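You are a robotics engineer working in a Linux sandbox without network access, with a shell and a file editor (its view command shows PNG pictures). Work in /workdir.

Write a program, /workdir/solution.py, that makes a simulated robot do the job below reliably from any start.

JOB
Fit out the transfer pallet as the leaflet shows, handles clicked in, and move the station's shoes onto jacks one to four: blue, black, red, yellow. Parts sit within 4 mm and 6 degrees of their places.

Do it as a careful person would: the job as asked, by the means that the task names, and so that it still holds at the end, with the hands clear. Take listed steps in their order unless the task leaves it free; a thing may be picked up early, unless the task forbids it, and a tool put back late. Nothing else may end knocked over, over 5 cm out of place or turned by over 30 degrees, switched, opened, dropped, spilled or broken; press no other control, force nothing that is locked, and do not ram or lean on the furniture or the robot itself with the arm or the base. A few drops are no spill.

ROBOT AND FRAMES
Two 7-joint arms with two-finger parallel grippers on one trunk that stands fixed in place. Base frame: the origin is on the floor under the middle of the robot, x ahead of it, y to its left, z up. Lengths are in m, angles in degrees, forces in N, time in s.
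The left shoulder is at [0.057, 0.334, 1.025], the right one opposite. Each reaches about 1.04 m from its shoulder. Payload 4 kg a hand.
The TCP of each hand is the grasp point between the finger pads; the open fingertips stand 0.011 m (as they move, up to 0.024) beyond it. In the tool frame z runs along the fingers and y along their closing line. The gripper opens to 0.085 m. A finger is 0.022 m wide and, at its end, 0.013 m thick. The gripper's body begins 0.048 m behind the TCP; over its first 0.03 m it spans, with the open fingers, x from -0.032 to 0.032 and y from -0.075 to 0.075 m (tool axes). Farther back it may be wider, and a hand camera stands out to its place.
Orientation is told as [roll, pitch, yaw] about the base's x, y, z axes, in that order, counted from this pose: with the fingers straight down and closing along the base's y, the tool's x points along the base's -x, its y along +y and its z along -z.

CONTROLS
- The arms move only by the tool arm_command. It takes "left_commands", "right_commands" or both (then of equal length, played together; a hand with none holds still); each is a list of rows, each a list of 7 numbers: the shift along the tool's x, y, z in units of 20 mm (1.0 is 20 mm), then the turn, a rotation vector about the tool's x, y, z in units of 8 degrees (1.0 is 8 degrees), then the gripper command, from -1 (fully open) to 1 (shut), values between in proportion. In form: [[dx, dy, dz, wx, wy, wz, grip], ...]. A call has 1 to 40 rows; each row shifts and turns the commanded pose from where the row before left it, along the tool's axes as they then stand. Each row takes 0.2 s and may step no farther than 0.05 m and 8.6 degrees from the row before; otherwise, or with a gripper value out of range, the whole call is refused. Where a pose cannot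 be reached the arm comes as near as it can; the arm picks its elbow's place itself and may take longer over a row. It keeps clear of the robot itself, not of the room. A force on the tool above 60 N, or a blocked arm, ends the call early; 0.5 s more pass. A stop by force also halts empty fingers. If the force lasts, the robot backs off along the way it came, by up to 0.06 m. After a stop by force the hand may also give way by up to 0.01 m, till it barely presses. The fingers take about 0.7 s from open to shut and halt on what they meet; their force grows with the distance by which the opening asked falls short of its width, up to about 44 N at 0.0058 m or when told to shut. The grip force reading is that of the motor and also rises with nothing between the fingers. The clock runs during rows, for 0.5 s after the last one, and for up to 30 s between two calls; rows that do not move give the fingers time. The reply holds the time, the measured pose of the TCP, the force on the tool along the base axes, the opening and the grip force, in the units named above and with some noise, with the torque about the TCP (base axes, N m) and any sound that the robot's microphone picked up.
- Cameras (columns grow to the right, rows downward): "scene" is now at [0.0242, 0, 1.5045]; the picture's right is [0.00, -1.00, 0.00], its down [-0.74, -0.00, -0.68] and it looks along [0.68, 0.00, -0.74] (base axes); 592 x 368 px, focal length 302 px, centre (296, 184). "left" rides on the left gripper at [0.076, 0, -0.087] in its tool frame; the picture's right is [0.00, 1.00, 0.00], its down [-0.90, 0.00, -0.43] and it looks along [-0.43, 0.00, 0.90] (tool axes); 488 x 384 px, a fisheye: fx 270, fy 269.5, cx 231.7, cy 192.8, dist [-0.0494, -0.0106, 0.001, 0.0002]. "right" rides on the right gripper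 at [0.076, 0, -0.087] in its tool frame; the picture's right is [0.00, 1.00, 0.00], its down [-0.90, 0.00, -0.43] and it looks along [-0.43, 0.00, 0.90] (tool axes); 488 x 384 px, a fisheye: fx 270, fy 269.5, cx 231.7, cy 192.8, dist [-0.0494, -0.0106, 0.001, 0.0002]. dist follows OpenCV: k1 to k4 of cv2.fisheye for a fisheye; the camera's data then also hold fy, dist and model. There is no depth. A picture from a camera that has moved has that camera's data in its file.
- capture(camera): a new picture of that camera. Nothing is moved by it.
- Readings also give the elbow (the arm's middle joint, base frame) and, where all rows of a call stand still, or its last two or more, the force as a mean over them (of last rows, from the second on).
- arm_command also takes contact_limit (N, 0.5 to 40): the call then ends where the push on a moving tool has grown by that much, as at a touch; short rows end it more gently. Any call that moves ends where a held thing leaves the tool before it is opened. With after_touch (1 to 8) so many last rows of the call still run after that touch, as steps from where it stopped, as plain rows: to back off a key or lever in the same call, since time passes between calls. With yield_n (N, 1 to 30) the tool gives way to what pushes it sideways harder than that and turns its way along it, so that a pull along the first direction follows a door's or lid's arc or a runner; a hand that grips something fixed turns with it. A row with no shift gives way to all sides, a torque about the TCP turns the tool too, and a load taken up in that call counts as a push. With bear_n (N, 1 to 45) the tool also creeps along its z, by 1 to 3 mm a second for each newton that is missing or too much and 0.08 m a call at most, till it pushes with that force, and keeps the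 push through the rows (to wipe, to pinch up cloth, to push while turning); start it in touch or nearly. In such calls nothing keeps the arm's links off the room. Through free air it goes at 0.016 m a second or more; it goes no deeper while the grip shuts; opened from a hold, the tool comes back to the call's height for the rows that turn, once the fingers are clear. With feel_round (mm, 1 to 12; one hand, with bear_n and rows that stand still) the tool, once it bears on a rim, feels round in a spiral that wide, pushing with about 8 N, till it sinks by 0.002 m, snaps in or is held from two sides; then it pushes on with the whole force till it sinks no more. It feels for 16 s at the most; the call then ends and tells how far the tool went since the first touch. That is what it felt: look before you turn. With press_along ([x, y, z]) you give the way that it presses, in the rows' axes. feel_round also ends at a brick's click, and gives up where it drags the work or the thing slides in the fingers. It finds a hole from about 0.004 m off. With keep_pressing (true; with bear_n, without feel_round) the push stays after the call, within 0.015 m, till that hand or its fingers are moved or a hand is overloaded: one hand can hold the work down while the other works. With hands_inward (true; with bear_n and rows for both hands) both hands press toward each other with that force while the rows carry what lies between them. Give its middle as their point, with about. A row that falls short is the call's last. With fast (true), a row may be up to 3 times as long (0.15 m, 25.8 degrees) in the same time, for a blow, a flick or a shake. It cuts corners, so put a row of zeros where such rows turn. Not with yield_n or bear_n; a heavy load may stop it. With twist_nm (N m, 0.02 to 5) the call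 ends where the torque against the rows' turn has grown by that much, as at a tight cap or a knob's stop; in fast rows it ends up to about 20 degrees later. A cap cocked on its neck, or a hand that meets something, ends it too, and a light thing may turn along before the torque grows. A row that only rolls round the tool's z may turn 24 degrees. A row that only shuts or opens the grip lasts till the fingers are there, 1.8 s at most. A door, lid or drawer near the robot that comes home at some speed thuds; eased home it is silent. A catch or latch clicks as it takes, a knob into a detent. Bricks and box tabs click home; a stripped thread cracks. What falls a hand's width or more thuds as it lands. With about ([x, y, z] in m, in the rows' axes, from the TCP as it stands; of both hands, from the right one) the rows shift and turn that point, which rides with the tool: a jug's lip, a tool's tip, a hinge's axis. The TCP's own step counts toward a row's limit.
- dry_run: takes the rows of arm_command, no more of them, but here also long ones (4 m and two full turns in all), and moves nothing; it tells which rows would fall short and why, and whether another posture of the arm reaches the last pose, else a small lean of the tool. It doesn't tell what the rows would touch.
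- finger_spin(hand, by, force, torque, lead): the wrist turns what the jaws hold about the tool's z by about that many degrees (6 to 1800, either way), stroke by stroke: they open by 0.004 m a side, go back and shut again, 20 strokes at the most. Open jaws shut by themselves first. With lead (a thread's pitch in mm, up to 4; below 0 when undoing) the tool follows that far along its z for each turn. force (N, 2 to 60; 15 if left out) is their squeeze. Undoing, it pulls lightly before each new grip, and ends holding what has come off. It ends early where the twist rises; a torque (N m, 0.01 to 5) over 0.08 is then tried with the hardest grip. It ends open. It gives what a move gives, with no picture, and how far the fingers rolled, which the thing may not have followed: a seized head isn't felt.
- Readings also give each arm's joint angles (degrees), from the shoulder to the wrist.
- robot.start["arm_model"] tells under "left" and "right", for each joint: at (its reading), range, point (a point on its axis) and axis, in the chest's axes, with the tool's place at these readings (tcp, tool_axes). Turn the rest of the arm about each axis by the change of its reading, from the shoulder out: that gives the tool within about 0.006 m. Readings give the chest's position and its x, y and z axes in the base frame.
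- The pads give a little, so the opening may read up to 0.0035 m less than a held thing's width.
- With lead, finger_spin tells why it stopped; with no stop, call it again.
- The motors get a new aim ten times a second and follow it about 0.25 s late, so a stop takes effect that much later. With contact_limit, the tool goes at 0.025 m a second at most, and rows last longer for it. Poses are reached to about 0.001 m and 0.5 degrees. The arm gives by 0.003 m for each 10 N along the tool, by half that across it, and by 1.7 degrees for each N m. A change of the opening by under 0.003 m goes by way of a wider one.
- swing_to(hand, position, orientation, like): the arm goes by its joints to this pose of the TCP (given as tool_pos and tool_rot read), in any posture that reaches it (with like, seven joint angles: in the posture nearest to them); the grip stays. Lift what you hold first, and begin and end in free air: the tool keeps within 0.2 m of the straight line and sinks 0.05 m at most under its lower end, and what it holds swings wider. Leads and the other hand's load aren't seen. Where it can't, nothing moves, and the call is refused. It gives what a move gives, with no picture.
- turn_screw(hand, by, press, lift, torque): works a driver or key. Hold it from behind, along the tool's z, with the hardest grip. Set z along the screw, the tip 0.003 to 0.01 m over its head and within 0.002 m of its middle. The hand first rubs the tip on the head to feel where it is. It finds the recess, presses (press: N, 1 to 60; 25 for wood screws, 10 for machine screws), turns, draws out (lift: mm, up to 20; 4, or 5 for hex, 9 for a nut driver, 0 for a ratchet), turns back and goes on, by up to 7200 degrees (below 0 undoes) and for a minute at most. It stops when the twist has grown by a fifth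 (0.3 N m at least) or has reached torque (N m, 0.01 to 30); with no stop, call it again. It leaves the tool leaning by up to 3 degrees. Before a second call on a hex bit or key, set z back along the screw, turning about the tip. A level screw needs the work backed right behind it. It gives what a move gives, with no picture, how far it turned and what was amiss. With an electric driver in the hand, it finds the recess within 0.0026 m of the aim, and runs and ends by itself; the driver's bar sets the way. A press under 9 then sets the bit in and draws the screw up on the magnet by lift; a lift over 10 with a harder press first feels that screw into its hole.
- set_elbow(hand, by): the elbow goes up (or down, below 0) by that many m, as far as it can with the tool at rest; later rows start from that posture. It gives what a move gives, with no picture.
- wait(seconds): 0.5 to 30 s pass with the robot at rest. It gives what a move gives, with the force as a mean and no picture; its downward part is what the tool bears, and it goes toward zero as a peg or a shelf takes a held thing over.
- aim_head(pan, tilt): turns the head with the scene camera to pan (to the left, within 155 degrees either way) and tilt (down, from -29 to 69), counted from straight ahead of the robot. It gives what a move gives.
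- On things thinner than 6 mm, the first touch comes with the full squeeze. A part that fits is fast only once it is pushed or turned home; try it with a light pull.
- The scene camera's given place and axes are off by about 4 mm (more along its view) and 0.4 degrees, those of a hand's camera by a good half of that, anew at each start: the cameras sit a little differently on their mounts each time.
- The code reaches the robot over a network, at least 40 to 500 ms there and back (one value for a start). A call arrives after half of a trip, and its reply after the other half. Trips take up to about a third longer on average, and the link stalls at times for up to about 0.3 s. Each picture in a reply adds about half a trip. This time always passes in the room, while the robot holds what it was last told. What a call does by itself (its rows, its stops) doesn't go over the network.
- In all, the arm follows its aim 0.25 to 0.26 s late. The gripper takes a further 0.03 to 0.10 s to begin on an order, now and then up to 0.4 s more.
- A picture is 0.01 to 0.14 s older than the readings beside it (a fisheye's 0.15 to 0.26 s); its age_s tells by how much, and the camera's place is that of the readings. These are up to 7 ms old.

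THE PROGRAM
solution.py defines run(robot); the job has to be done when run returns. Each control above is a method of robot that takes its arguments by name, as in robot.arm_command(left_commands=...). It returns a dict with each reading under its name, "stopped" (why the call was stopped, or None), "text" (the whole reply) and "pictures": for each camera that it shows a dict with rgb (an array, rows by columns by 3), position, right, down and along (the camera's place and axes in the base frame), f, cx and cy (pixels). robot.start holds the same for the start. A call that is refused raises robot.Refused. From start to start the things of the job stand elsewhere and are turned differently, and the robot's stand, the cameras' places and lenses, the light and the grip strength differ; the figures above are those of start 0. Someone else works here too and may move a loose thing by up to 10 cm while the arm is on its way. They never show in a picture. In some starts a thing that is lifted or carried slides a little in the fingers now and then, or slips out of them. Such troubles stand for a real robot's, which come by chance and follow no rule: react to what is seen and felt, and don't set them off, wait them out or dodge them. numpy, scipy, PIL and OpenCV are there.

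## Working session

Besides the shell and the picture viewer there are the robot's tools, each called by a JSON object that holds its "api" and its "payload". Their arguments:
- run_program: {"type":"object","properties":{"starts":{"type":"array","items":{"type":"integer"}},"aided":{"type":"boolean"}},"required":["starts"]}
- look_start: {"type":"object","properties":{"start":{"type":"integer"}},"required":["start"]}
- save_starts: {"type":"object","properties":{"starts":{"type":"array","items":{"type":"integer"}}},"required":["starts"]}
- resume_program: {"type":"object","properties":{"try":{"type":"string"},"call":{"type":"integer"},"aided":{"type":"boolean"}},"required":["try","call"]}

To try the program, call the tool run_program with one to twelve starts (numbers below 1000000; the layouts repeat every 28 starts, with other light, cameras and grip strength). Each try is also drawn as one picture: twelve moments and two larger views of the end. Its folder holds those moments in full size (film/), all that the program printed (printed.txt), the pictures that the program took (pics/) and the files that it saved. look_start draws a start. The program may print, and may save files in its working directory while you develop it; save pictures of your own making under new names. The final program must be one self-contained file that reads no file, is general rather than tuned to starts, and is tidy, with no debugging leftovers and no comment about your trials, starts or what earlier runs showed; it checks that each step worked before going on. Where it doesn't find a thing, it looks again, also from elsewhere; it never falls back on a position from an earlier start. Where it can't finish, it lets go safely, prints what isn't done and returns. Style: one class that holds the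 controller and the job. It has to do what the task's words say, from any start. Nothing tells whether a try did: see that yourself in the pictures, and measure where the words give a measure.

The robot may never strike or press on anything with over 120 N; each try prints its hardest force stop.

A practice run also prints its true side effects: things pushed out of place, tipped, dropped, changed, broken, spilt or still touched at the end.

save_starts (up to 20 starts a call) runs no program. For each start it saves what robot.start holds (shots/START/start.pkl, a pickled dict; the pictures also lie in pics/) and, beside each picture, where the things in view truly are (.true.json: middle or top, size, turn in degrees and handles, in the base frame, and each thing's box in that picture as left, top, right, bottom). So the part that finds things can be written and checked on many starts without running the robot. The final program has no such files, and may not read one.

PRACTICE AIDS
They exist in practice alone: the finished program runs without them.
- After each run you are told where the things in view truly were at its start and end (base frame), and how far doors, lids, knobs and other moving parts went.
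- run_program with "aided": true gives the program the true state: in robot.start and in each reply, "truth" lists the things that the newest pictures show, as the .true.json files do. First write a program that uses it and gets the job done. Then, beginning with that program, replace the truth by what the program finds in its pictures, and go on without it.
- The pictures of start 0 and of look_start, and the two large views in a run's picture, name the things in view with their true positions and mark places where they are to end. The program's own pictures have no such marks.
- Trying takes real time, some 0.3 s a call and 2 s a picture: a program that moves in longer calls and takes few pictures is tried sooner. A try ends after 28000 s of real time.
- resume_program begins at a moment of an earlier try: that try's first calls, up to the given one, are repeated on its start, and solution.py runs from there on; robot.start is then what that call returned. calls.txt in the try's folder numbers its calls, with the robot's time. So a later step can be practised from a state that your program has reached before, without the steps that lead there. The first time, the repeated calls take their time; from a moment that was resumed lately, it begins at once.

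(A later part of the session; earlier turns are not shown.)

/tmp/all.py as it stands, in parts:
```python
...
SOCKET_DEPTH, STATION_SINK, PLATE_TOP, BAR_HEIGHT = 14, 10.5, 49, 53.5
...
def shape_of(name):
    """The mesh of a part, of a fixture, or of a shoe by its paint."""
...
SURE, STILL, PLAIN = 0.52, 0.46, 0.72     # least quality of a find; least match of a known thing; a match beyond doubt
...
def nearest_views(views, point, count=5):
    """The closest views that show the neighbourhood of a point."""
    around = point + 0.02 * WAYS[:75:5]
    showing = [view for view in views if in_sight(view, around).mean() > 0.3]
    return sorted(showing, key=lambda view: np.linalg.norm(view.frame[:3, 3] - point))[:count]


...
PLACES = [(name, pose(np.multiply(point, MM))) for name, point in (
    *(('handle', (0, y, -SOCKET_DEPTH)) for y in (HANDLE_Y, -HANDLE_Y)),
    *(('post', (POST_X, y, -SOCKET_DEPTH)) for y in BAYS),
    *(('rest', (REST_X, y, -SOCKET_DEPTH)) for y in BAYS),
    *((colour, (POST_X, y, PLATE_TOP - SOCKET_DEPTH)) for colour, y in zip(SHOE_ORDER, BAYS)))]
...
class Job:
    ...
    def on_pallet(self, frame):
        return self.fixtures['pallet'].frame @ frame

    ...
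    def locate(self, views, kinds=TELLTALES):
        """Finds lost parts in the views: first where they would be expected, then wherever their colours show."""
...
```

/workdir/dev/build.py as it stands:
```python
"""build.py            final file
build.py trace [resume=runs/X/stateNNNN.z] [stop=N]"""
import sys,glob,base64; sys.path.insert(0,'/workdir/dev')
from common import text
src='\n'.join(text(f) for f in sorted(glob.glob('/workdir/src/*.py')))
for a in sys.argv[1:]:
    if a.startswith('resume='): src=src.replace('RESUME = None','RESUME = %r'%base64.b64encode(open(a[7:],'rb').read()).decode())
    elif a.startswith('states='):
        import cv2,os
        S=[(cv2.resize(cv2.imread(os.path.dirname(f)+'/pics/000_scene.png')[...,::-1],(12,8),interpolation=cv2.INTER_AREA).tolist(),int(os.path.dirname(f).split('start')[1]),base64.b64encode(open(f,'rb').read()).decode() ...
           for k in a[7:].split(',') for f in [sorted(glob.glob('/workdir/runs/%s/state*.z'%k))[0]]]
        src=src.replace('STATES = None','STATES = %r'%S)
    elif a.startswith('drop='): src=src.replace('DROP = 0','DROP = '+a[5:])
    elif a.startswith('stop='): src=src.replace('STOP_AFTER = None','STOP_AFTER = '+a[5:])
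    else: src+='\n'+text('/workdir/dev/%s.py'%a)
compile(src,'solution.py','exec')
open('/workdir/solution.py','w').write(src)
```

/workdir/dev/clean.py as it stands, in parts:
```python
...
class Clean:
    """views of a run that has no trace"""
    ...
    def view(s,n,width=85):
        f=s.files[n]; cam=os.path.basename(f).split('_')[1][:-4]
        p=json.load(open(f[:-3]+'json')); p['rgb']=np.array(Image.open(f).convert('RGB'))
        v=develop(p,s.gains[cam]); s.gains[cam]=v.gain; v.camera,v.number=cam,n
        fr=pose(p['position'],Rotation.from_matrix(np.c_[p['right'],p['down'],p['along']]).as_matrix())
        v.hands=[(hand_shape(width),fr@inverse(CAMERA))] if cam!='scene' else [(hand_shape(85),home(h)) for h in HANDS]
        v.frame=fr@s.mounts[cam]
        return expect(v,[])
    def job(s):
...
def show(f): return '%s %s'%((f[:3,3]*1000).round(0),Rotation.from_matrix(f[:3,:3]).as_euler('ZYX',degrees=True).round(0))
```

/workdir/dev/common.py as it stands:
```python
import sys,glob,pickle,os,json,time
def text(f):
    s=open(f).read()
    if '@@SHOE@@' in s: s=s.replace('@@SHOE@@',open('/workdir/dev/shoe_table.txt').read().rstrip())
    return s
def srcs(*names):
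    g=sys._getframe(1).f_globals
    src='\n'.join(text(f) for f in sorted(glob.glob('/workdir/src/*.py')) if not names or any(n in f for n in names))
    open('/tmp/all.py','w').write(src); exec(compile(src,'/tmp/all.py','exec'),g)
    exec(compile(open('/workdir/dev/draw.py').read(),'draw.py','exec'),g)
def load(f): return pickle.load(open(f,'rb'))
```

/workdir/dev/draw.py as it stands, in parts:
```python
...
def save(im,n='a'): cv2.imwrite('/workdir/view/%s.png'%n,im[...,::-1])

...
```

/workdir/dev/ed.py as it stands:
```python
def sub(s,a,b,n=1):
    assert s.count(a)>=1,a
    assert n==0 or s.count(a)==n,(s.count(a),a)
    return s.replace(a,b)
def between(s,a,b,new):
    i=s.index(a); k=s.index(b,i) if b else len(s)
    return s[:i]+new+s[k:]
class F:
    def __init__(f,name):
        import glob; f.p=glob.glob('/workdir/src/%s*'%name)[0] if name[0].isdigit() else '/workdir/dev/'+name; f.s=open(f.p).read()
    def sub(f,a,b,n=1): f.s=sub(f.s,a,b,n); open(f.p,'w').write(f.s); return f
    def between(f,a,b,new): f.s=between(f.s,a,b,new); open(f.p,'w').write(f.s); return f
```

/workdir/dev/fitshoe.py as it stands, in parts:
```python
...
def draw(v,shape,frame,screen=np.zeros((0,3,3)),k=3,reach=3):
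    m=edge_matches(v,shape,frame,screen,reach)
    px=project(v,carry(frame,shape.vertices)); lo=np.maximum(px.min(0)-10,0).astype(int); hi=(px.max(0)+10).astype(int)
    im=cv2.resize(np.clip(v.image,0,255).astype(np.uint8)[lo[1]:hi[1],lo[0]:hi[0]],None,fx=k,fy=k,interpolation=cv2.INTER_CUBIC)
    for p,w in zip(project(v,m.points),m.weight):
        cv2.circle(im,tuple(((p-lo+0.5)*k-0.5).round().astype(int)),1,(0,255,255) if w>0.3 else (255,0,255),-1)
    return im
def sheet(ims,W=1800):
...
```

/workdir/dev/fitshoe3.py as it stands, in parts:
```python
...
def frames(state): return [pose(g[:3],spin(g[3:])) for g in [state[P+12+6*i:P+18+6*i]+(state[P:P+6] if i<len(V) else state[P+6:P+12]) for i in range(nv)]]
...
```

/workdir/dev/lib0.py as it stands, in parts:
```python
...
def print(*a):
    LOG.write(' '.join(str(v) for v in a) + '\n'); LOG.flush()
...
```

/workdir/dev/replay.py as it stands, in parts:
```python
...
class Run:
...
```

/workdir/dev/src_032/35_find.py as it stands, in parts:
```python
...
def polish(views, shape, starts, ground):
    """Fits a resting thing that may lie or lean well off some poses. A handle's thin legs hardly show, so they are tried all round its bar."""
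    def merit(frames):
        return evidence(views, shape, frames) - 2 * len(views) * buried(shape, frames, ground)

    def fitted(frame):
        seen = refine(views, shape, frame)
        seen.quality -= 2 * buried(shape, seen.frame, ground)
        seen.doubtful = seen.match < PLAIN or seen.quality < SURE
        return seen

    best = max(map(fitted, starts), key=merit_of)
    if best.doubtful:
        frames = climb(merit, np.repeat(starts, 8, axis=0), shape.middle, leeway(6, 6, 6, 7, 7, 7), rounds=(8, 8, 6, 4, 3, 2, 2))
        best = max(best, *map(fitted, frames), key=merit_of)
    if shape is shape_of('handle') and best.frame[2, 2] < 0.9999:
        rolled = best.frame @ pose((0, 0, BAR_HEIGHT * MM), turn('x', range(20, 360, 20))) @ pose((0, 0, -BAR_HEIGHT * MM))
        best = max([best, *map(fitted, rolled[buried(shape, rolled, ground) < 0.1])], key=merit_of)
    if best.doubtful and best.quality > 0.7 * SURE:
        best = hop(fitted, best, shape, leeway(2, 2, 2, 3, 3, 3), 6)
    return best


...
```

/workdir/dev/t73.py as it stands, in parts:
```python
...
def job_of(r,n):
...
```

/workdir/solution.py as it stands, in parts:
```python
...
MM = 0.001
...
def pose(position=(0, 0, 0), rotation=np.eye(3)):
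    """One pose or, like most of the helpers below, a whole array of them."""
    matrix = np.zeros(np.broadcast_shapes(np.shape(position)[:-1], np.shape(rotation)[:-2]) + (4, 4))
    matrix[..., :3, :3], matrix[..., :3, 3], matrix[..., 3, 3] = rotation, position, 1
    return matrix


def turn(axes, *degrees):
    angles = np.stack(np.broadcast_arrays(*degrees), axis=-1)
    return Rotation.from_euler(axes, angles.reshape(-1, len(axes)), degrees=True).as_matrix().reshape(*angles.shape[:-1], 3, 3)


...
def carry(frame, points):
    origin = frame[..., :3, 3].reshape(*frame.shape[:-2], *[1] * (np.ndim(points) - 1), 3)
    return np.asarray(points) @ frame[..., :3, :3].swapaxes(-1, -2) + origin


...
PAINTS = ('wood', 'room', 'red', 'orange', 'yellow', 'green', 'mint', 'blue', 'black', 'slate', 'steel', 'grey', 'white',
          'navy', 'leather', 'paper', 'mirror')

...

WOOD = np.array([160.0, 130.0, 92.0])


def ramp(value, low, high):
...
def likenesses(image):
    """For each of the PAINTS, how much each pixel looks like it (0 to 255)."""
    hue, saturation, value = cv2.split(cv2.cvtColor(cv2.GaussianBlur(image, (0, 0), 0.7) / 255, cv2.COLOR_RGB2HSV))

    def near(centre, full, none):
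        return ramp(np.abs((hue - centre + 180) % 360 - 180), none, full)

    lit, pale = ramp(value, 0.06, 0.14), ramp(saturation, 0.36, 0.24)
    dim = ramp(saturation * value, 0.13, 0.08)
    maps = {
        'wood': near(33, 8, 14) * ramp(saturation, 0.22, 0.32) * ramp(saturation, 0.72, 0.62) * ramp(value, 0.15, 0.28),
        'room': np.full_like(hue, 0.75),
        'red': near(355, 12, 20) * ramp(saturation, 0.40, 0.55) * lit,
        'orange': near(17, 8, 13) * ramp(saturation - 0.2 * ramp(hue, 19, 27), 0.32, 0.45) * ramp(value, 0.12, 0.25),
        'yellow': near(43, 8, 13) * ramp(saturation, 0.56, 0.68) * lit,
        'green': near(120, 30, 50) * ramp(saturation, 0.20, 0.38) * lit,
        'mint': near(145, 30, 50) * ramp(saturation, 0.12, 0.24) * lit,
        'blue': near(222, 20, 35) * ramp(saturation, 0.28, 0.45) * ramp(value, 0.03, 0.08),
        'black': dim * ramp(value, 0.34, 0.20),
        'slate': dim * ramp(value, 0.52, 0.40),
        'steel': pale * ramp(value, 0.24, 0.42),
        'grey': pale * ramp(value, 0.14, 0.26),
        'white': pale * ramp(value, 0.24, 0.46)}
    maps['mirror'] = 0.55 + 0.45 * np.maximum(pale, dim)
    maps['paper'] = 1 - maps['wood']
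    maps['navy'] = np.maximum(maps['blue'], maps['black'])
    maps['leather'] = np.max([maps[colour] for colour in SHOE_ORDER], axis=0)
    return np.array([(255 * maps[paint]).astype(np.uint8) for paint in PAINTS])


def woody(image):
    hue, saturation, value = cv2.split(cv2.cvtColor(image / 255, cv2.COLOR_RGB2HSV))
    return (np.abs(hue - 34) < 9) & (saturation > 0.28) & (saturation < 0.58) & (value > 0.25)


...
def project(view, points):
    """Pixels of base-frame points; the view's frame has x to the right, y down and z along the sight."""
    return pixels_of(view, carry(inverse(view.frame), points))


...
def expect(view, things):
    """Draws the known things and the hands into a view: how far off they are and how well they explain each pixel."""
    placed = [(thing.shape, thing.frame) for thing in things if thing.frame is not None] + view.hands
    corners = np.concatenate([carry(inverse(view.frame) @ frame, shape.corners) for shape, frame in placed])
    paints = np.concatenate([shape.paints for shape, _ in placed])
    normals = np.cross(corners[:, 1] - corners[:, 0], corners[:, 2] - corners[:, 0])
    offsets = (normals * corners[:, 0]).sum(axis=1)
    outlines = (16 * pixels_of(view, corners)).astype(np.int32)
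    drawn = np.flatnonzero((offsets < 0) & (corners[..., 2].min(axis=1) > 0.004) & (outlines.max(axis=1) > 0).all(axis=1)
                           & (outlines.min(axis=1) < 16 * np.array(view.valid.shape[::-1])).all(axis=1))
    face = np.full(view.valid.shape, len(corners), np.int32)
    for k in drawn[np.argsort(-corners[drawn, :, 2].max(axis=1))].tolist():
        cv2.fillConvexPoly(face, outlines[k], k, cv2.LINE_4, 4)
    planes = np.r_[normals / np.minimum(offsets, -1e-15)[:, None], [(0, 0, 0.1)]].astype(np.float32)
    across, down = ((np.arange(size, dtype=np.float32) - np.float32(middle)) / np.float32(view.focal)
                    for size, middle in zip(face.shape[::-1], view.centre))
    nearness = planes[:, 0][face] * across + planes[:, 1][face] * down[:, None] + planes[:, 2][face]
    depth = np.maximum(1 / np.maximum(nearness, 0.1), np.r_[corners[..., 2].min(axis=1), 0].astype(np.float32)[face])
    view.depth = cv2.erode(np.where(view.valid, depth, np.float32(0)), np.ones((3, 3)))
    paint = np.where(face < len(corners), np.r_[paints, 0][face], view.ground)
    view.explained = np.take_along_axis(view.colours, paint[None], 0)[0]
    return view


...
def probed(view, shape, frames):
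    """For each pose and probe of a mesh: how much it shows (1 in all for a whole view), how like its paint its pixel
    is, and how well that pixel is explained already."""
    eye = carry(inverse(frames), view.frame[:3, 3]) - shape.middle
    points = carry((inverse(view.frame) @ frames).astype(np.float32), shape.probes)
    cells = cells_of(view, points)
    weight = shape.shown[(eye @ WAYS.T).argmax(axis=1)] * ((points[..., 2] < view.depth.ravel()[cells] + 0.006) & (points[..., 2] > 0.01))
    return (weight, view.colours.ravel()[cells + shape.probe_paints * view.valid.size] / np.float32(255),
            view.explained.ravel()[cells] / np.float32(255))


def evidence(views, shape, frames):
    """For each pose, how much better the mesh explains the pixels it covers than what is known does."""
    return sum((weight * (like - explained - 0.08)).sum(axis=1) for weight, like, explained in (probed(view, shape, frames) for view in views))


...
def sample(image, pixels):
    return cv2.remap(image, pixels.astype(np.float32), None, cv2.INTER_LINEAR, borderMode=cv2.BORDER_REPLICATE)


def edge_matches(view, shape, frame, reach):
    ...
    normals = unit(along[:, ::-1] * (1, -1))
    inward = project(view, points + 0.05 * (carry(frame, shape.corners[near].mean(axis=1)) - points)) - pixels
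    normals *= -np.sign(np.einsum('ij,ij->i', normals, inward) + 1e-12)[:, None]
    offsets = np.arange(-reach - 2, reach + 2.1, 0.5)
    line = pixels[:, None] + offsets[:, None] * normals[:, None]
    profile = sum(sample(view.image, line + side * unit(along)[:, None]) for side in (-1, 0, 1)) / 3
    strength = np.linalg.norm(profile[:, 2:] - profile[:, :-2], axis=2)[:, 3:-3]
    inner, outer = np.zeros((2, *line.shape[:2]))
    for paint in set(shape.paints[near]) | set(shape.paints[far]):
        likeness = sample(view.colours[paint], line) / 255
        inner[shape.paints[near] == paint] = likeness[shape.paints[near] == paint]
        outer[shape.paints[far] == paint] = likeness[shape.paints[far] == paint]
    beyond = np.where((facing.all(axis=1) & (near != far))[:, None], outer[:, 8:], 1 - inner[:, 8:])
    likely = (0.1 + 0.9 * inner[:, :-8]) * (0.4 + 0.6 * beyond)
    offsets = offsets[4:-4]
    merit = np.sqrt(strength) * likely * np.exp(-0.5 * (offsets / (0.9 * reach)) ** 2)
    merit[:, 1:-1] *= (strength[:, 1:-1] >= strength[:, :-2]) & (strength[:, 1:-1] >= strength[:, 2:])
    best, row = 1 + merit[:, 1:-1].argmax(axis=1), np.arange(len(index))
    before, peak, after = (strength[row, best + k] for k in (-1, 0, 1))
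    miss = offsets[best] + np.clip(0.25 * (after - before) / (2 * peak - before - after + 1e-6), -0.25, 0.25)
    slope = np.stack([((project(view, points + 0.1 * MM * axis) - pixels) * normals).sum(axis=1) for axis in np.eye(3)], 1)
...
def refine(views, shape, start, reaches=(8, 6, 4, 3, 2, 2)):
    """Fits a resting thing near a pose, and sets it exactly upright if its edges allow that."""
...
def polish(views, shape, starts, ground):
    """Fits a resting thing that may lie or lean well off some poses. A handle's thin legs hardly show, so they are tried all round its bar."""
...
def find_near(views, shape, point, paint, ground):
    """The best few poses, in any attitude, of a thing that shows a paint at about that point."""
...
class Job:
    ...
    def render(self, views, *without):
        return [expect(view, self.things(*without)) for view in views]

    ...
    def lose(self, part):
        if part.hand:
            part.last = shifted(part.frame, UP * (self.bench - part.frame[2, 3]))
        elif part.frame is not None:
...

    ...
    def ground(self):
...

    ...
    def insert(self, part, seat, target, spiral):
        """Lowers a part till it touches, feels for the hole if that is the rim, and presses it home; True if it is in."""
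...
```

```bash
cd /workdir/dev && python3 - <<'E'
from ed import *
f=F('10'); f.sub("""          'navy', 'leather', 'paper', 'mirror')""","""          'navy', 'leather', 'paper', 'mirror', 'glossy')""")
f=F('30')
f.sub("""    maps['paper'] =""","""    maps['glossy'] = np.maximum(maps['steel'], GLOSS * np.maximum(maps['wood'], DARK * dim))
    maps['paper'] =""")
f.sub("""def woody(image):""","""def as_lit(paints, frames):
    \"\"\"The paints of a mesh in a pose: steel that does not face up mirrors the bench.\"\"\"
    return np.where((paints == PAINTS.index('steel')) & (np.abs(frames[..., 2, 2:3]) < 0.7), PAINTS.index('glossy'), paints)


def woody(image):""")
f.sub("WOOD = np.array([160.0, 130.0, 92.0])\n","WOOD = np.array([160.0, 130.0, 92.0])\nGLOSS, DARK = 0.7, 0.0\n")
f.sub("paints = np.concatenate([shape.paints for shape, _ in placed])","paints = np.concatenate([as_lit(shape.paints, frame) for shape, frame in placed])")
f.sub("view.colours.ravel()[cells + shape.probe_paints * view.valid.size]","view.colours.ravel()[cells + as_lit(shape.probe_paints, frames) * view.valid.size]")
f.sub("""    for paint in set(shape.paints[near]) | set(shape.paints[far]):
        likeness = sample(view.colours[paint], line) / 255
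        inner[shape.paints[near] == paint] = likeness[shape.paints[near] == paint]
        outer[shape.paints[far] == paint] = likeness[shape.paints[far] == paint]
""","""    paints = as_lit(shape.paints, frame)
    for paint in set(paints[near]) | set(paints[far]):
        likeness = sample(view.colours[paint], line) / 255
        inner[paints[near] == paint] = likeness[paints[near] == paint]
        outer[paints[far] == paint] = likeness[paints[far] == paint]
""")
E
cd /workdir && grep -n "def limb" -A8 solution.py && cat > dev/t87.py <<'E'
import sys; sys.path.insert(0,'/workdir/dev')
from clean import *
c=Clean('032_start262'); j=c.job()
post=[p for p in j.parts if p.kind=='post' and abs(p.frame[1,3]-0.16)<0.01][0]
j.lose(post); ims=[]
true=pose((0.608,0.1605,0.757),turn('ZY',181,68))
for GLOSS,DARK in ((0,0),(0.6,0),(0.8,0),(1.0,0)):
  for ns in ((215,218,221,224,226),(262,265,268,271,273)):
    views=j.render([c.view(n) for n in ns]); ground=j.ground(); sh=post.shape
    close=views[:4]
    f=refine(close,sh,true)
    print(GLOSS,'true q %.2f m %.2f like %.2f agree %.2f'%(f.quality,f.match,f.like,f.agreeing),'evid %.2f'%evidence(close,sh,f.frame[None])[0],end=' | ')
    fr=find_near(close,sh,np.array([0.59,0.161,0.77]),'navy',ground); print('evid %.2f'%evidence(close,sh,fr)[0],end=' ')
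    f=polish(close,sh,fr,ground); print(show(f.frame),'q %.2f'%f.quality)
v=close[3]; hsv=cv2.cvtColor(v.image/255,cv2.COLOR_RGB2HSV)
for v in close:
    px=project(v,carry(true,np.array([(20,0,48.6),(-20,0,48.6),(28,8,48.6),(-28,8,48.6)])*MM)).astype(int); hsv=cv2.cvtColor(v.image/255,cv2.COLOR_RGB2HSV)
    print([(hsv[y,x].round(2).tolist()) for x,y in px])
E
python3 dev/t87.py
```

```text
360:def limb(start, end):
361-    """A link of an arm as a shape and its pose."""
362-    along = unit(end - start)
363-    across = unit(np.cross(along, (1, 2, 3)))
364-    return (boxes([pose()], [(0.055, 0.055, np.linalg.norm(end - start) / 2 + 0.05)], 'paper'),
365-            pose((start + end) / 2, np.c_[across, np.cross(along, across), along]))
366-
367-
368-# ---------------------------------------------------------------- pictures
0 true q 0.60 m 0.75 like 0.86 agree 0.63 evid 0.87 | evid 1.08 [608. 161. 757.] [-179.   68.   -0.] q 0.49
0 true q 0.57 m 0.72 like 0.83 agree 0.61 evid 0.79 | evid 1.14 [608. 160. 758.] [177.  67.  -4.] q 0.48
0.6 true q 0.60 m 0.75 like 0.86 agree 0.63 evid 0.87 | evid 1.08 [608. 161. 757.] [-179.   68.   -0.] q 0.49
0.6 true q 0.57 m 0.72 like 0.83 agree 0.61 evid 0.79 | evid 1.14 [608. 160. 758.] [177.  67.  -4.] q 0.48
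0.8 true q 0.60 m 0.75 like 0.86 agree 0.63 evid 0.87 | evid 1.08 [608. 161. 757.] [-179.   68.   -0.] q 0.49
0.8 true q 0.57 m 0.72 like 0.83 agree 0.61 evid 0.79 | evid 1.14 [608. 160. 758.] [177.  67.  -4.] q 0.48
1.0 true q 0.60 m 0.75 like 0.86 agree 0.63 evid 0.87 | evid 1.08 [608. 161. 757.] [-179.   68.   -0.] q 0.49
1.0 true q 0.57 m 0.72 like 0.83 agree 0.61 evid 0.79 | evid 1.14 [608. 160. 758.] [177.  67.  -4.] q 0.48
[[25.34000015258789, 0.03999999910593033, 0.44999998807907104], [31.440000534057617, 0.38999998569488525, 0.36000001430511475], [31.520000457763672, 0.3799999952316284, 0.4300000071525574], [32.7599983215332, 0.36000001430511475, 0.3700000047683716]]
[[31.719999313354492, 0.4399999976158142, 0.4399999976158142], [37.790000915527344, 0.23999999463558197, 0.3199999928474426], [31.06999969482422, 0.3700000047683716, 0.4300000071525574], [36.2400016784668, 0.25, 0.3100000023841858]]
[[31.969999313354492, 0.25, 0.23999999463558197], [32.220001220703125, 0.33000001311302185, 0.38999998569488525], [31.360000610351562, 0.33000001311302185, 0.4000000059604645], [31.489999771118164, 0.3100000023841858, 0.36000001430511475]]
[[31.239999771118164, 0.3100000023841858, 0.4099999964237213], [29.059999465942383, 0.23999999463558197, 0.3799999952316284], [30.530000686645508, 0.4000000059604645, 0.3700000047683716], [29.1299991607666, 0.2199999988079071, 0.38999998569488525]]
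```

```bash
cd /workdir && cat > dev/t88.py <<'E'
import sys; sys.path.insert(0,'/workdir/dev')
import replay
from t73 import *
replay.GLOSS=float(sys.argv[1])
cases=[]
for d in sorted(glob.glob('/workdir/runs/02[2-8]_*')+glob.glob('/workdir/runs/030_*')):
    if not os.path.exists(d+'/log.txt') or not os.path.exists(d+'/pics') or '025_start218' in d: continue
    for m in re.finditer(r'#(\d+) t\d+ search post.*?#(\d+) search ->',open(d+'/log.txt').read(),re.S): cases.append((d,int(m.group(1)),int(m.group(2))))
for d,a,b in cases:
    r=Run(d); j=job_of(r,a); views=[r.view(k) for k in r.looks if a<k<=b]
    after=job_of(r,b)
    lost=[k for k,p in enumerate(j.parts) if p.kind=='post' and p.frame is None]
    for k,(p,q) in enumerate(zip(j.parts,after.parts)):
        if k not in lost: p.frame=q.frame
    sh=shape_of('post'); T=time.time()
    ghost=SimpleNamespace(**vars(j.parts[lost[0]])); ghost.last=None; j.parts.append(ghost)
    j.locate(views,['post']); out=[]
    truth=[t for v in views for t in v.truth or [] if 'post' in t['name']]
    for p in [j.parts[k] for k in lost]+[ghost]:
        if p.frame is None:
            s='none'
            if p.hunch is not None and p.hunch is not p.last:
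                close=j.render(nearest_views(views,carry(p.hunch,sh.middle))); s+=' (best q %.2f)'%refine(close,sh,p.hunch,reaches=(3,2)).quality if close else ''
            out.append(s); continue
        close=j.render(nearest_views(views,carry(p.frame,sh.middle)),p); f=refine(close,sh,p.frame,reaches=(3,2))
        mid=carry(p.frame,sh.middle); t=min(truth,key=lambda t:np.linalg.norm(mid-t['centre'])) if truth else None
        out.append('q %.2f m %.2f tilt %.0f/%s off %.0f'%(f.quality,f.match,np.degrees(np.arccos(p.frame[2,2].clip(-1,1))),t and t['tilt'],1000*np.linalg.norm(mid-t['centre']) if t else -1))
    print(os.path.basename(d)[4:],a,' | '.join(out),'%.0fs'%(time.time()-T),flush=True)
E
export OMP_NUM_THREADS=1 OPENBLAS_NUM_THREADS=1; (python3 dev/t88.py 0 > /tmp/g0.txt 2>&1 &); timeout 570 python3 dev/t88.py 0.7 > /tmp/g7.txt 2>&1; paste -d'\n' /tmp/g0.txt /tmp/g7.txt
```

```text
start155 273 q 0.71 m 0.78 tilt 72/77 off 1 | none (best q 0.41) 22s
start155 273 q 0.70 m 0.80 tilt 76/77 off 1 | none (best q 0.39) 22s
Traceback (most recent call last):
start155 327 q 0.73 m 0.80 tilt 55/57 off 0 | q 0.56 m 0.60 tilt 70/77 off 342 18s
  File "/workdir/dev/t88.py", line 25, in <module>
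start155 457 q 0.63 m 0.73 tilt 62/64 off 1 | none (best q 0.59) 19s
    close=j.render(nearest_views(views,carry(p.frame,sh.middle)),p); f=refine(close,sh,p.frame,reaches=(3,2))
start158 230 q 0.69 m 0.77 tilt 62/63 off 1 | none (best q 0.41) 19s
                                                                       ~~~~~~^^^^^^^^^^^^^^^^^^^^^^^^^^^^^^^^
start158 285 q 0.70 m 0.75 tilt 135/134 off 0 | none (best q 0.45) 17s
  File "/tmp/all.py", line 726, in refine
start158 307 q 0.75 m 0.79 tilt 143/142 off 2 | none (best q 0.36) 15s
    return judged(views, shape, frame, agreeing)
start158 328 q 0.72 m 0.77 tilt 143/142 off 1 | none (best q 0.48) 11s
  File "/tmp/all.py", line 708, in judged
start163 431 q 0.61 m 0.73 tilt 77/77 off 0 | none (best q 0.49) 36s
    like, covered = resemblance(views, shape, frame)
start164 226 q 0.74 m 0.80 tilt 0/0 off 1 | none (best q 0.38) 17s
                    ~~~~~~~~~~~^^^^^^^^^^^^^^^^^^^^^
start205 147 q 0.86 m 0.90 tilt 0/0 off 1 | none (best q 0.43) 18s
  File "/tmp/all.py", line 508, in resemblance
start205 204 q 0.73 m 0.80 tilt 94/97 off 2 | none (best q 0.33) 21s
    weight, like, _ = np.concatenate([probed(view, shape, frame[None]) for view in views], axis=1)
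start210 151 q 0.66 m 0.76 tilt 56/57 off 2 | none (best q 0.54) 18s
                      ~~~~~~~~~~~~~~^^^^^^^^^^^^^^^^^^^^^^^^^^^^^^^^^^^^^^^^^^^^^^^^^^^^^^^^^^^^^^
start210 230 q 0.71 m 0.80 tilt 63/64 off 1 | none (best q 0.40) 22s
ValueError: need at least one array to concatenate
start210 300 q 0.68 m 0.77 tilt 62/64 off 1 | none (best q 0.49) 16s

start210 321 q 0.63 m 0.75 tilt 63/64 off 1 | none (best q 0.43) 15s

start214 208 q 0.85 m 0.89 tilt 0/0 off 1 | none (best q 0.48) 17s

start216 228 q 0.62 m 0.77 tilt 76/77 off 0 | none (best q 0.51) 21s

start217 203 q 0.59 m 0.70 tilt 64/67 off 2 | none (best q 0.39) 23s

start229 199 q 0.73 m 0.80 tilt 0/0 off 2 | none (best q 0.34) 18s

start242 326 q 0.75 m 0.79 tilt 71/71 off 1 | none (best q 0.31) 20s
```

```bash
cd /workdir && python3 - <<'E'
s=open('dev/t88.py').read()
s=s.replace("close=j.render(nearest_views(views,carry(p.frame,sh.middle)),p); f=","close=nearest_views(j.render(views,p),carry(p.frame,sh.middle)); f=")
s=s.replace("        mid=carry(p.frame,sh.middle); t=","        if p is ghost: save(sheet([draw(v,sh,p.frame,k=4) for v in close]),'ghost%s_%d'%(sys.argv[1],a)); print(p.frame[:3,3])\n        mid=carry(p.frame,sh.middle); t=")
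s=s.replace("for d,a,b in cases:","for d,a,b in cases[slice(*map(int,sys.argv[2:5]))] if sys.argv[2:] else cases:")
open('dev/t88.py','w').write(s)
E
export OMP_NUM_THREADS=1 OPENBLAS_NUM_THREADS=1; (python3 dev/t88.py 0 0 99 2 > /tmp/g0a.txt 2>&1 &); timeout 570 python3 dev/t88.py 0 1 99 2 > /tmp/g0b.txt 2>&1; python3 dev/t88.py 0.7 1 2; sort /tmp/g0a.txt /tmp/g0b.txt; ls view/ghost*
```

```text
[0.81 0.4  0.84]
start155 327 q 0.75 m 0.81 tilt 55/57 off 0 | q 0.56 m 0.60 tilt 70/77 off 342 17s
[ 1.09 -0.27  0.75]
[0.92 0.55 0.75]
start155 273 q 0.71 m 0.78 tilt 72/77 off 1 | none (best q 0.41) 21s
start155 327 q 0.75 m 0.81 tilt 55/57 off 0 | q 0.52 m 0.56 tilt 43/77 off 518 17s
start155 457 q 0.62 m 0.72 tilt 63/64 off 0 | none (best q 0.59) 23s
start158 230 q 0.59 m 0.69 tilt 62/63 off 1 | none (best q 0.44) 23s
start158 285 q 0.70 m 0.75 tilt 135/134 off 0 | none (best q 0.44) 18s
start158 307 q 0.75 m 0.79 tilt 143/142 off 2 | none (best q 0.35) 17s
start158 328 q 0.68 m 0.73 tilt 142/142 off 2 | none (best q 0.47) 12s
start163 431 q 0.61 m 0.73 tilt 77/77 off 0 | none (best q 0.51) 39s
start164 226 q 0.77 m 0.81 tilt 0/0 off 1 | none (best q 0.39) 18s
start205 147 q 0.76 m 0.80 tilt 0/0 off 1 | none (best q 0.39) 23s
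start205 204 q 0.72 m 0.78 tilt 94/97 off 2 | none (best q 0.38) 28s
start210 151 q 0.63 m 0.73 tilt 56/57 off 2 | q 0.54 m 0.64 tilt 65/57 off 509 20s
start210 230 q 0.65 m 0.75 tilt 63/64 off 1 | none (best q 0.40) 32s
start210 300 q 0.68 m 0.76 tilt 62/64 off 1 | none (best q 0.50) 18s
start210 321 q 0.62 m 0.72 tilt 63/64 off 1 | none (best q 0.38) 23s
start214 208 q 0.78 m 0.83 tilt 0/0 off 1 | none (best q 0.49) 17s
start216 228 q 0.62 m 0.78 tilt 76/77 off 0 | none (best q 0.54) 28s
start217 203 q 0.55 m 0.65 tilt 65/67 off 1 | none (best q 0.39) 28s
start229 199 q 0.71 m 0.79 tilt 0/0 off 2 | none (best q 0.47) 16s
start242 326 q 0.74 m 0.78 tilt 71/71 off 1 | none (best q 0.31) 25s
view/ghost0.7_327.png
view/ghost0_151.png
view/ghost0_327.png
```

```bash
cd /workdir/dev && python3 - <<'E'
from ed import *
f=F('35')
f.sub('''"""Fits a resting thing that may lie or lean well off some poses. A handle's thin legs hardly show, so they are tried all round its bar."""''',
'''"""Fits a resting thing that may lie or lean well off some poses. A handle's legs and a lying post's plate hardly show,
    so they are tried all round the bar or the stem."""''')
f.sub('''    if shape is shape_of('handle') and best.frame[2, 2] < 0.9999:
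        rolled = best.frame @ pose((0, 0, BAR_HEIGHT * MM), turn('x', range(20, 360, 20))) @ pose((0, 0, -BAR_HEIGHT * MM))
''','''    handle, promising = shape is shape_of('handle'), best.doubtful and best.quality > 0.6 * SURE
    if best.frame[2, 2] < 0.9999 and (handle or promising and shape is shape_of('post')):
        rolled = best.frame @ pose((0, 0, BAR_HEIGHT * MM), turn('x' if handle else 'z', range(21, 350, 21))) @ pose((0, 0, -BAR_HEIGHT * MM))
''')
E
cd /workdir; cat > dev/t87.py <<'E'
import sys; sys.path.insert(0,'/workdir/dev')
import clean
from clean import *
c=Clean('032_start262'); j=c.job()
post=[p for p in j.parts if p.kind=='post' and abs(p.frame[1,3]-0.16)<0.01][0]
j.lose(post); last=post.last
for k,p in enumerate(j.parts):
    if p.kind=='handle': p.frame=j.on_pallet(PLACES[k][1])
    if p.kind=='post' and p.frame is not None and p.frame[1,3]>0.4: p.frame=j.on_pallet(PLACES[2][1])
for clean.GLOSS in map(float,sys.argv[1:]):
  for ns in ((215,218,221,224,226),(230,233,236,239,242,248,251,254,257),(262,265,268,271,273),(277,280,283,286,289,293,296,300,303)):
    views=j.render([c.view(n) for n in ns]); T=time.time()
    j.locate(views,['post'])
    f=post.frame if post.frame is not None else post.hunch
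    close=nearest_views(j.render(views,post),carry(f,post.shape.middle))
    print(clean.GLOSS,ns[0],'FOUND' if post.frame is not None else 'hunch',show(f),'q %.2f'%refine(close,post.shape,f,reaches=(3,2)).quality,'%.0fs'%(time.time()-T),flush=True)
    post.frame,post.last,post.hunch=None,last,last
E
export OMP_NUM_THREADS=1 OPENBLAS_NUM_THREADS=1; python3 dev/t87.py 0 > /tmp/a.txt & python3 dev/t87.py 0.7; wait; cat /tmp/a.txt
```

```text
0.7 215 FOUND [608. 161. 757.] [-179.   68.   -0.] q 0.56 15s
0.7 230 hunch [612. 159. 765.] [-178.   66.    1.] q 0.43 51s
0.7 262 FOUND [990. 355. 750.] [177.  43. -26.] q 0.67 6s
0.7 277 hunch [611. 161. 763.] [154.  70. -24.] q 0.45 61s
0.0 215 FOUND [608. 161. 757.] [  1. -68.   0.] q 0.53 16s
0.0 230 hunch [610. 160. 757.] [  0. -68.   1.] q 0.48 45s
0.0 262 FOUND [990. 355. 750.] [177.  43. -26.] q 0.67 6s
0.0 277 hunch [612. 161. 766.] [151.  71. -28.] q 0.42 56s
```

```bash
cd /workdir; md5sum solution.py dev/solution_032.py; grep -n "GLOSS\|DARK\|as_lit\|glossy" -r src; diff -r src dev/src_032
```

```text
b0152d8aef9a82739542074756e65be6  solution.py
b0152d8aef9a82739542074756e65be6  dev/solution_032.py
src/30_vision.py:5:GLOSS, DARK = 0.7, 0.0
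src/30_vision.py:36:    maps['glossy'] = np.maximum(maps['steel'], GLOSS * np.maximum(maps['wood'], DARK * dim))
src/30_vision.py:43:def as_lit(paints, frames):
src/30_vision.py:45:    return np.where((paints == PAINTS.index('steel')) & (np.abs(frames[..., 2, 2:3]) < 0.7), PAINTS.index('glossy'), paints)
src/30_vision.py:102:    paints = np.concatenate([as_lit(shape.paints, frame) for shape, frame in placed])
src/30_vision.py:131:    return (weight, view.colours.ravel()[cells + as_lit(shape.probe_paints, frames) * view.valid.size] / np.float32(255),
src/30_vision.py:206:    paints = as_lit(shape.paints, frame)
src/10_geometry.py:93:          'navy', 'leather', 'paper', 'mirror', 'glossy')
diff -r src/10_geometry.py dev/src_032/10_geometry.py
93c93
<           'navy', 'leather', 'paper', 'mirror', 'glossy')
---
>           'navy', 'leather', 'paper', 'mirror')
diff -r src/30_vision.py dev/src_032/30_vision.py
5d4
< GLOSS, DARK = 0.7, 0.0
36d34
<     maps['glossy'] = np.maximum(maps['steel'], GLOSS * np.maximum(maps['wood'], DARK * dim))
43,47d40
< def as_lit(paints, frames):
<     """The paints of a mesh in a pose: steel that does not face up mirrors the bench."""
<     return np.where((paints == PAINTS.index('steel')) & (np.abs(frames[..., 2, 2:3]) < 0.7), PAINTS.index('glossy'), paints)
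< 
< 
102c95
<     paints = np.concatenate([as_lit(shape.paints, frame) for shape, frame in placed])
---
>     paints = np.concatenate([shape.paints for shape, _ in placed])
131c124
<     return (weight, view.colours.ravel()[cells + as_lit(shape.probe_paints, frames) * view.valid.size] / np.float32(255),
---
>     return (weight, view.colours.ravel()[cells + shape.probe_paints * view.valid.size] / np.float32(255),
206,207c199
<     paints = as_lit(shape.paints, frame)
<     for paint in set(paints[near]) | set(paints[far]):
---
>     for paint in set(shape.paints[near]) | set(shape.paints[far]):
209,210c201,202
<         inner[paints[near] == paint] = likeness[paints[near] == paint]
<         outer[paints[far] == paint] = likeness[paints[far] == paint]
---
>         inner[shape.paints[near] == paint] = likeness[shape.paints[near] == paint]
>         outer[shape.paints[far] == paint] = likeness[shape.paints[far] == paint]
diff -r src/35_find.py dev/src_032/35_find.py
105,106c105
<     """Fits a resting thing that may lie or lean well off some poses. A handle's legs and a lying post's plate hardly show,
<     so they are tried all round the bar or the stem."""
---
>     """Fits a resting thing that may lie or lean well off some poses. A handle's thin legs hardly show, so they are tried all round its bar."""
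120,122c119,120
<     handle, promising = shape is shape_of('handle'), best.doubtful and best.quality > 0.6 * SURE
<     if best.frame[2, 2] < 0.9999 and (handle or promising and shape is shape_of('post')):
<         rolled = best.frame @ pose((0, 0, BAR_HEIGHT * MM), turn('x' if handle else 'z', range(21, 350, 21))) @ pose((0, 0, -BAR_HEIGHT * MM))
---
>     if shape is shape_of('handle') and best.frame[2, 2] < 0.9999:
>         rolled = best.frame @ pose((0, 0, BAR_HEIGHT * MM), turn('x', range(20, 360, 20))) @ pose((0, 0, -BAR_HEIGHT * MM))
```

```bash
cd /workdir; sed -n 1,60p src/30_vision.py; sed -n 100,135p src/35_find.py
```

```text
# ---------------------------------------------------------------- pictures

WOOD = np.array([160.0, 130.0, 92.0])
GLOSS, DARK = 0.7, 0.0


def ramp(value, low, high):
    return np.clip((value - low) / (high - low), 0, 1)


def likenesses(image):
    """For each of the PAINTS, how much each pixel looks like it (0 to 255)."""
    hue, saturation, value = cv2.split(cv2.cvtColor(cv2.GaussianBlur(image, (0, 0), 0.7) / 255, cv2.COLOR_RGB2HSV))

    def near(centre, full, none):
        return ramp(np.abs((hue - centre + 180) % 360 - 180), none, full)

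    lit, pale = ramp(value, 0.06, 0.14), ramp(saturation, 0.36, 0.24)
    dim = ramp(saturation * value, 0.13, 0.08)
    maps = {
        'wood': near(33, 8, 14) * ramp(saturation, 0.22, 0.32) * ramp(saturation, 0.72, 0.62) * ramp(value, 0.15, 0.28),
        'room': np.full_like(hue, 0.75),
        'red': near(355, 12, 20) * ramp(saturation, 0.40, 0.55) * lit,
        'orange': near(17, 8, 13) * ramp(saturation - 0.2 * ramp(hue, 19, 27), 0.32, 0.45) * ramp(value, 0.12, 0.25),
        'yellow': near(43, 8, 13) * ramp(saturation, 0.56, 0.68) * lit,
        'green': near(120, 30, 50) * ramp(saturation, 0.20, 0.38) * lit,
        'mint': near(145, 30, 50) * ramp(saturation, 0.12, 0.24) * lit,
        'blue': near(222, 20, 35) * ramp(saturation, 0.28, 0.45) * ramp(value, 0.03, 0.08),
        'black': dim * ramp(value, 0.34, 0.20),
        'slate': dim * ramp(value, 0.52, 0.40),
        'steel': pale * ramp(value, 0.24, 0.42),
        'grey': pale * ramp(value, 0.14, 0.26),
        'white': pale * ramp(value, 0.24, 0.46)}
    maps['mirror'] = 0.55 + 0.45 * np.maximum(pale, dim)
    maps['glossy'] = np.maximum(maps['steel'], GLOSS * np.maximum(maps['wood'], DARK * dim))
    maps['paper'] = 1 - maps['wood']
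    maps['navy'] = np.maximum(maps['blue'], maps['black'])
    maps['leather'] = np.max([maps[colour] for colour in SHOE_ORDER], axis=0)
    return np.array([(255 * maps[paint]).astype(np.uint8) for paint in PAINTS])


def as_lit(paints, frames):
    """The paints of a mesh in a pose: steel that does not face up mirrors the bench."""
    return np.where((paints == PAINTS.index('steel')) & (np.abs(frames[..., 2, 2:3]) < 0.7), PAINTS.index('glossy'), paints)


def woody(image):
    hue, saturation, value = cv2.split(cv2.cvtColor(image / 255, cv2.COLOR_RGB2HSV))
    return (np.abs(hue - 34) < 9) & (saturation > 0.28) & (saturation < 0.58) & (value > 0.25)


def develop(picture, gain):
    """A picture without its lens's distortion, its colours balanced on the bench's wood where enough of that shows."""
    image = picture['rgb'].astype(np.float32)
    lens = np.array([[picture['f'], 0, picture['cx']], [0, picture.get('fy', picture['f']), picture['cy']], [0, 0, 1]])
    valid = np.ones(image.shape[:2], np.uint8)
    wood = woody(image)
    if wood.mean() > 0.04:
        gain = (WOOD / np.median(image[wood], axis=0)).astype(np.float32)
    depths = ground[plan_cells(points)] - points[..., 2] - SOCKET_DEPTH * MM * (frames[..., 2, 2:3] > 0.85)
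    return ramp(depths, 0.002, 0.007).mean(axis=-1)


def polish(views, shape, starts, ground):
    """Fits a resting thing that may lie or lean well off some poses. A handle's legs and a lying post's plate hardly show,
    so they are tried all round the bar or the stem."""
    def merit(frames):
        return evidence(views, shape, frames) - 2 * len(views) * buried(shape, frames, ground)

    def fitted(frame):
        seen = refine(views, shape, frame)
        seen.quality -= 2 * buried(shape, seen.frame, ground)
        seen.doubtful = seen.match < PLAIN or seen.quality < SURE
        return seen

    best = max(map(fitted, starts), key=merit_of)
    if best.doubtful:
        frames = climb(merit, np.repeat(starts, 8, axis=0), shape.middle, leeway(6, 6, 6, 7, 7, 7), rounds=(8, 8, 6, 4, 3, 2, 2))
        best = max(best, *map(fitted, frames), key=merit_of)
    handle, promising = shape is shape_of('handle'), best.doubtful and best.quality > 0.6 * SURE
    if best.frame[2, 2] < 0.9999 and (handle or promising and shape is shape_of('post')):
        rolled = best.frame @ pose((0, 0, BAR_HEIGHT * MM), turn('x' if handle else 'z', range(21, 350, 21))) @ pose((0, 0, -BAR_HEIGHT * MM))
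        best = max([best, *map(fitted, rolled[buried(shape, rolled, ground) < 0.1])], key=merit_of)
    if best.doubtful and best.quality > 0.7 * SURE:
        best = hop(fitted, best, shape, leeway(2, 2, 2, 3, 3, 3), 6)
    return best


def find_fixture(views, name, height, nearest, farthest):
    """A level thing that faces the robot, with its origin at a height and between two distances ahead."""
    shape, telltale = shape_of(name), {'pallet': 'yellow', 'leaflet': 'paper'}.get(name, 'slate')

    def merit(frames):
        return evidence(views, shape, frames)
```

```bash
cd /workdir/dev; python3 - <<'E'
from ed import *
F('30').sub("GLOSS, DARK = 0.7, 0.0\n", "")
F('30').sub("GLOSS * np.maximum(maps['wood'], DARK * dim))", "0.7 * maps['wood'])")
F('35').sub("""    handle, promising = shape is shape_of('handle'), best.doubtful and best.quality > 0.6 * SURE
    if best.frame[2, 2] < 0.9999 and (handle or promising and shape is shape_of('post')):
""", """    handle = shape is shape_of('handle')
    likely_post = shape is shape_of('post') and best.doubtful and best.quality > 0.6 * SURE
    if best.frame[2, 2] < 0.9999 and (handle or likely_post):
""")
E
cd /workdir; python3 dev/build.py; python3 - <<'E'
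import ast,re
s=open('/workdir/solution.py').read()
t=ast.parse(s)
names=set()
for n in ast.walk(t):
    if isinstance(n,(ast.FunctionDef,ast.ClassDef)): names.add(n.name)
for n in t.body:
    if isinstance(n,ast.Assign):
        for x in ast.walk(n):
            if isinstance(x,ast.Name) and isinstance(x.ctx,ast.Store): names.add(x.id)
print([n for n in names if len(re.findall(r'\b'+n+r'\b',s))<2], len(s.splitlines()))
E
diff solution.py dev/solution_032.py; cp solution.py dev/solution_033.py; cp -r src dev/src_033; md5sum solution.py
```

```text
['__init__'] 2188
93c93
<           'navy', 'leather', 'paper', 'mirror', 'glossy')
---
>           'navy', 'leather', 'paper', 'mirror')
401d400
<     maps['glossy'] = np.maximum(maps['steel'], 0.7 * maps['wood'])
408,412d406
< def as_lit(paints, frames):
<     """The paints of a mesh in a pose: steel that does not face up mirrors the bench."""
<     return np.where((paints == PAINTS.index('steel')) & (np.abs(frames[..., 2, 2:3]) < 0.7), PAINTS.index('glossy'), paints)
< 
< 
467c461
<     paints = np.concatenate([as_lit(shape.paints, frame) for shape, frame in placed])
---
>     paints = np.concatenate([shape.paints for shape, _ in placed])
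496c490
<     return (weight, view.colours.ravel()[cells + as_lit(shape.probe_paints, frames) * view.valid.size] / np.float32(255),
---
>     return (weight, view.colours.ravel()[cells + shape.probe_paints * view.valid.size] / np.float32(255),
571,572c565
<     paints = as_lit(shape.paints, frame)
<     for paint in set(paints[near]) | set(paints[far]):
---
>     for paint in set(shape.paints[near]) | set(shape.paints[far]):
574,575c567,568
<         inner[paints[near] == paint] = likeness[paints[near] == paint]
<         outer[paints[far] == paint] = likeness[paints[far] == paint]
---
>         inner[shape.paints[near] == paint] = likeness[shape.paints[near] == paint]
>         outer[shape.paints[far] == paint] = likeness[shape.paints[far] == paint]
770,771c763
<     """Fits a resting thing that may lie or lean well off some poses. A handle's legs and a lying post's plate hardly show,
<     so they are tried all round the bar or the stem."""
---
>     """Fits a resting thing that may lie or lean well off some poses. A handle's thin legs hardly show, so they are tried all round its bar."""
785,788c777,778
<     handle = shape is shape_of('handle')
<     likely_post = shape is shape_of('post') and best.doubtful and best.quality > 0.6 * SURE
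<     if best.frame[2, 2] < 0.9999 and (handle or likely_post):
<         rolled = best.frame @ pose((0, 0, BAR_HEIGHT * MM), turn('x' if handle else 'z', range(21, 350, 21))) @ pose((0, 0, -BAR_HEIGHT * MM))
---
>     if shape is shape_of('handle') and best.frame[2, 2] < 0.9999:
>         rolled = best.frame @ pose((0, 0, BAR_HEIGHT * MM), turn('x', range(20, 360, 20))) @ pose((0, 0, -BAR_HEIGHT * MM))
b053e2d159a82842d1c79c0a946f3ce6  solution.py
```

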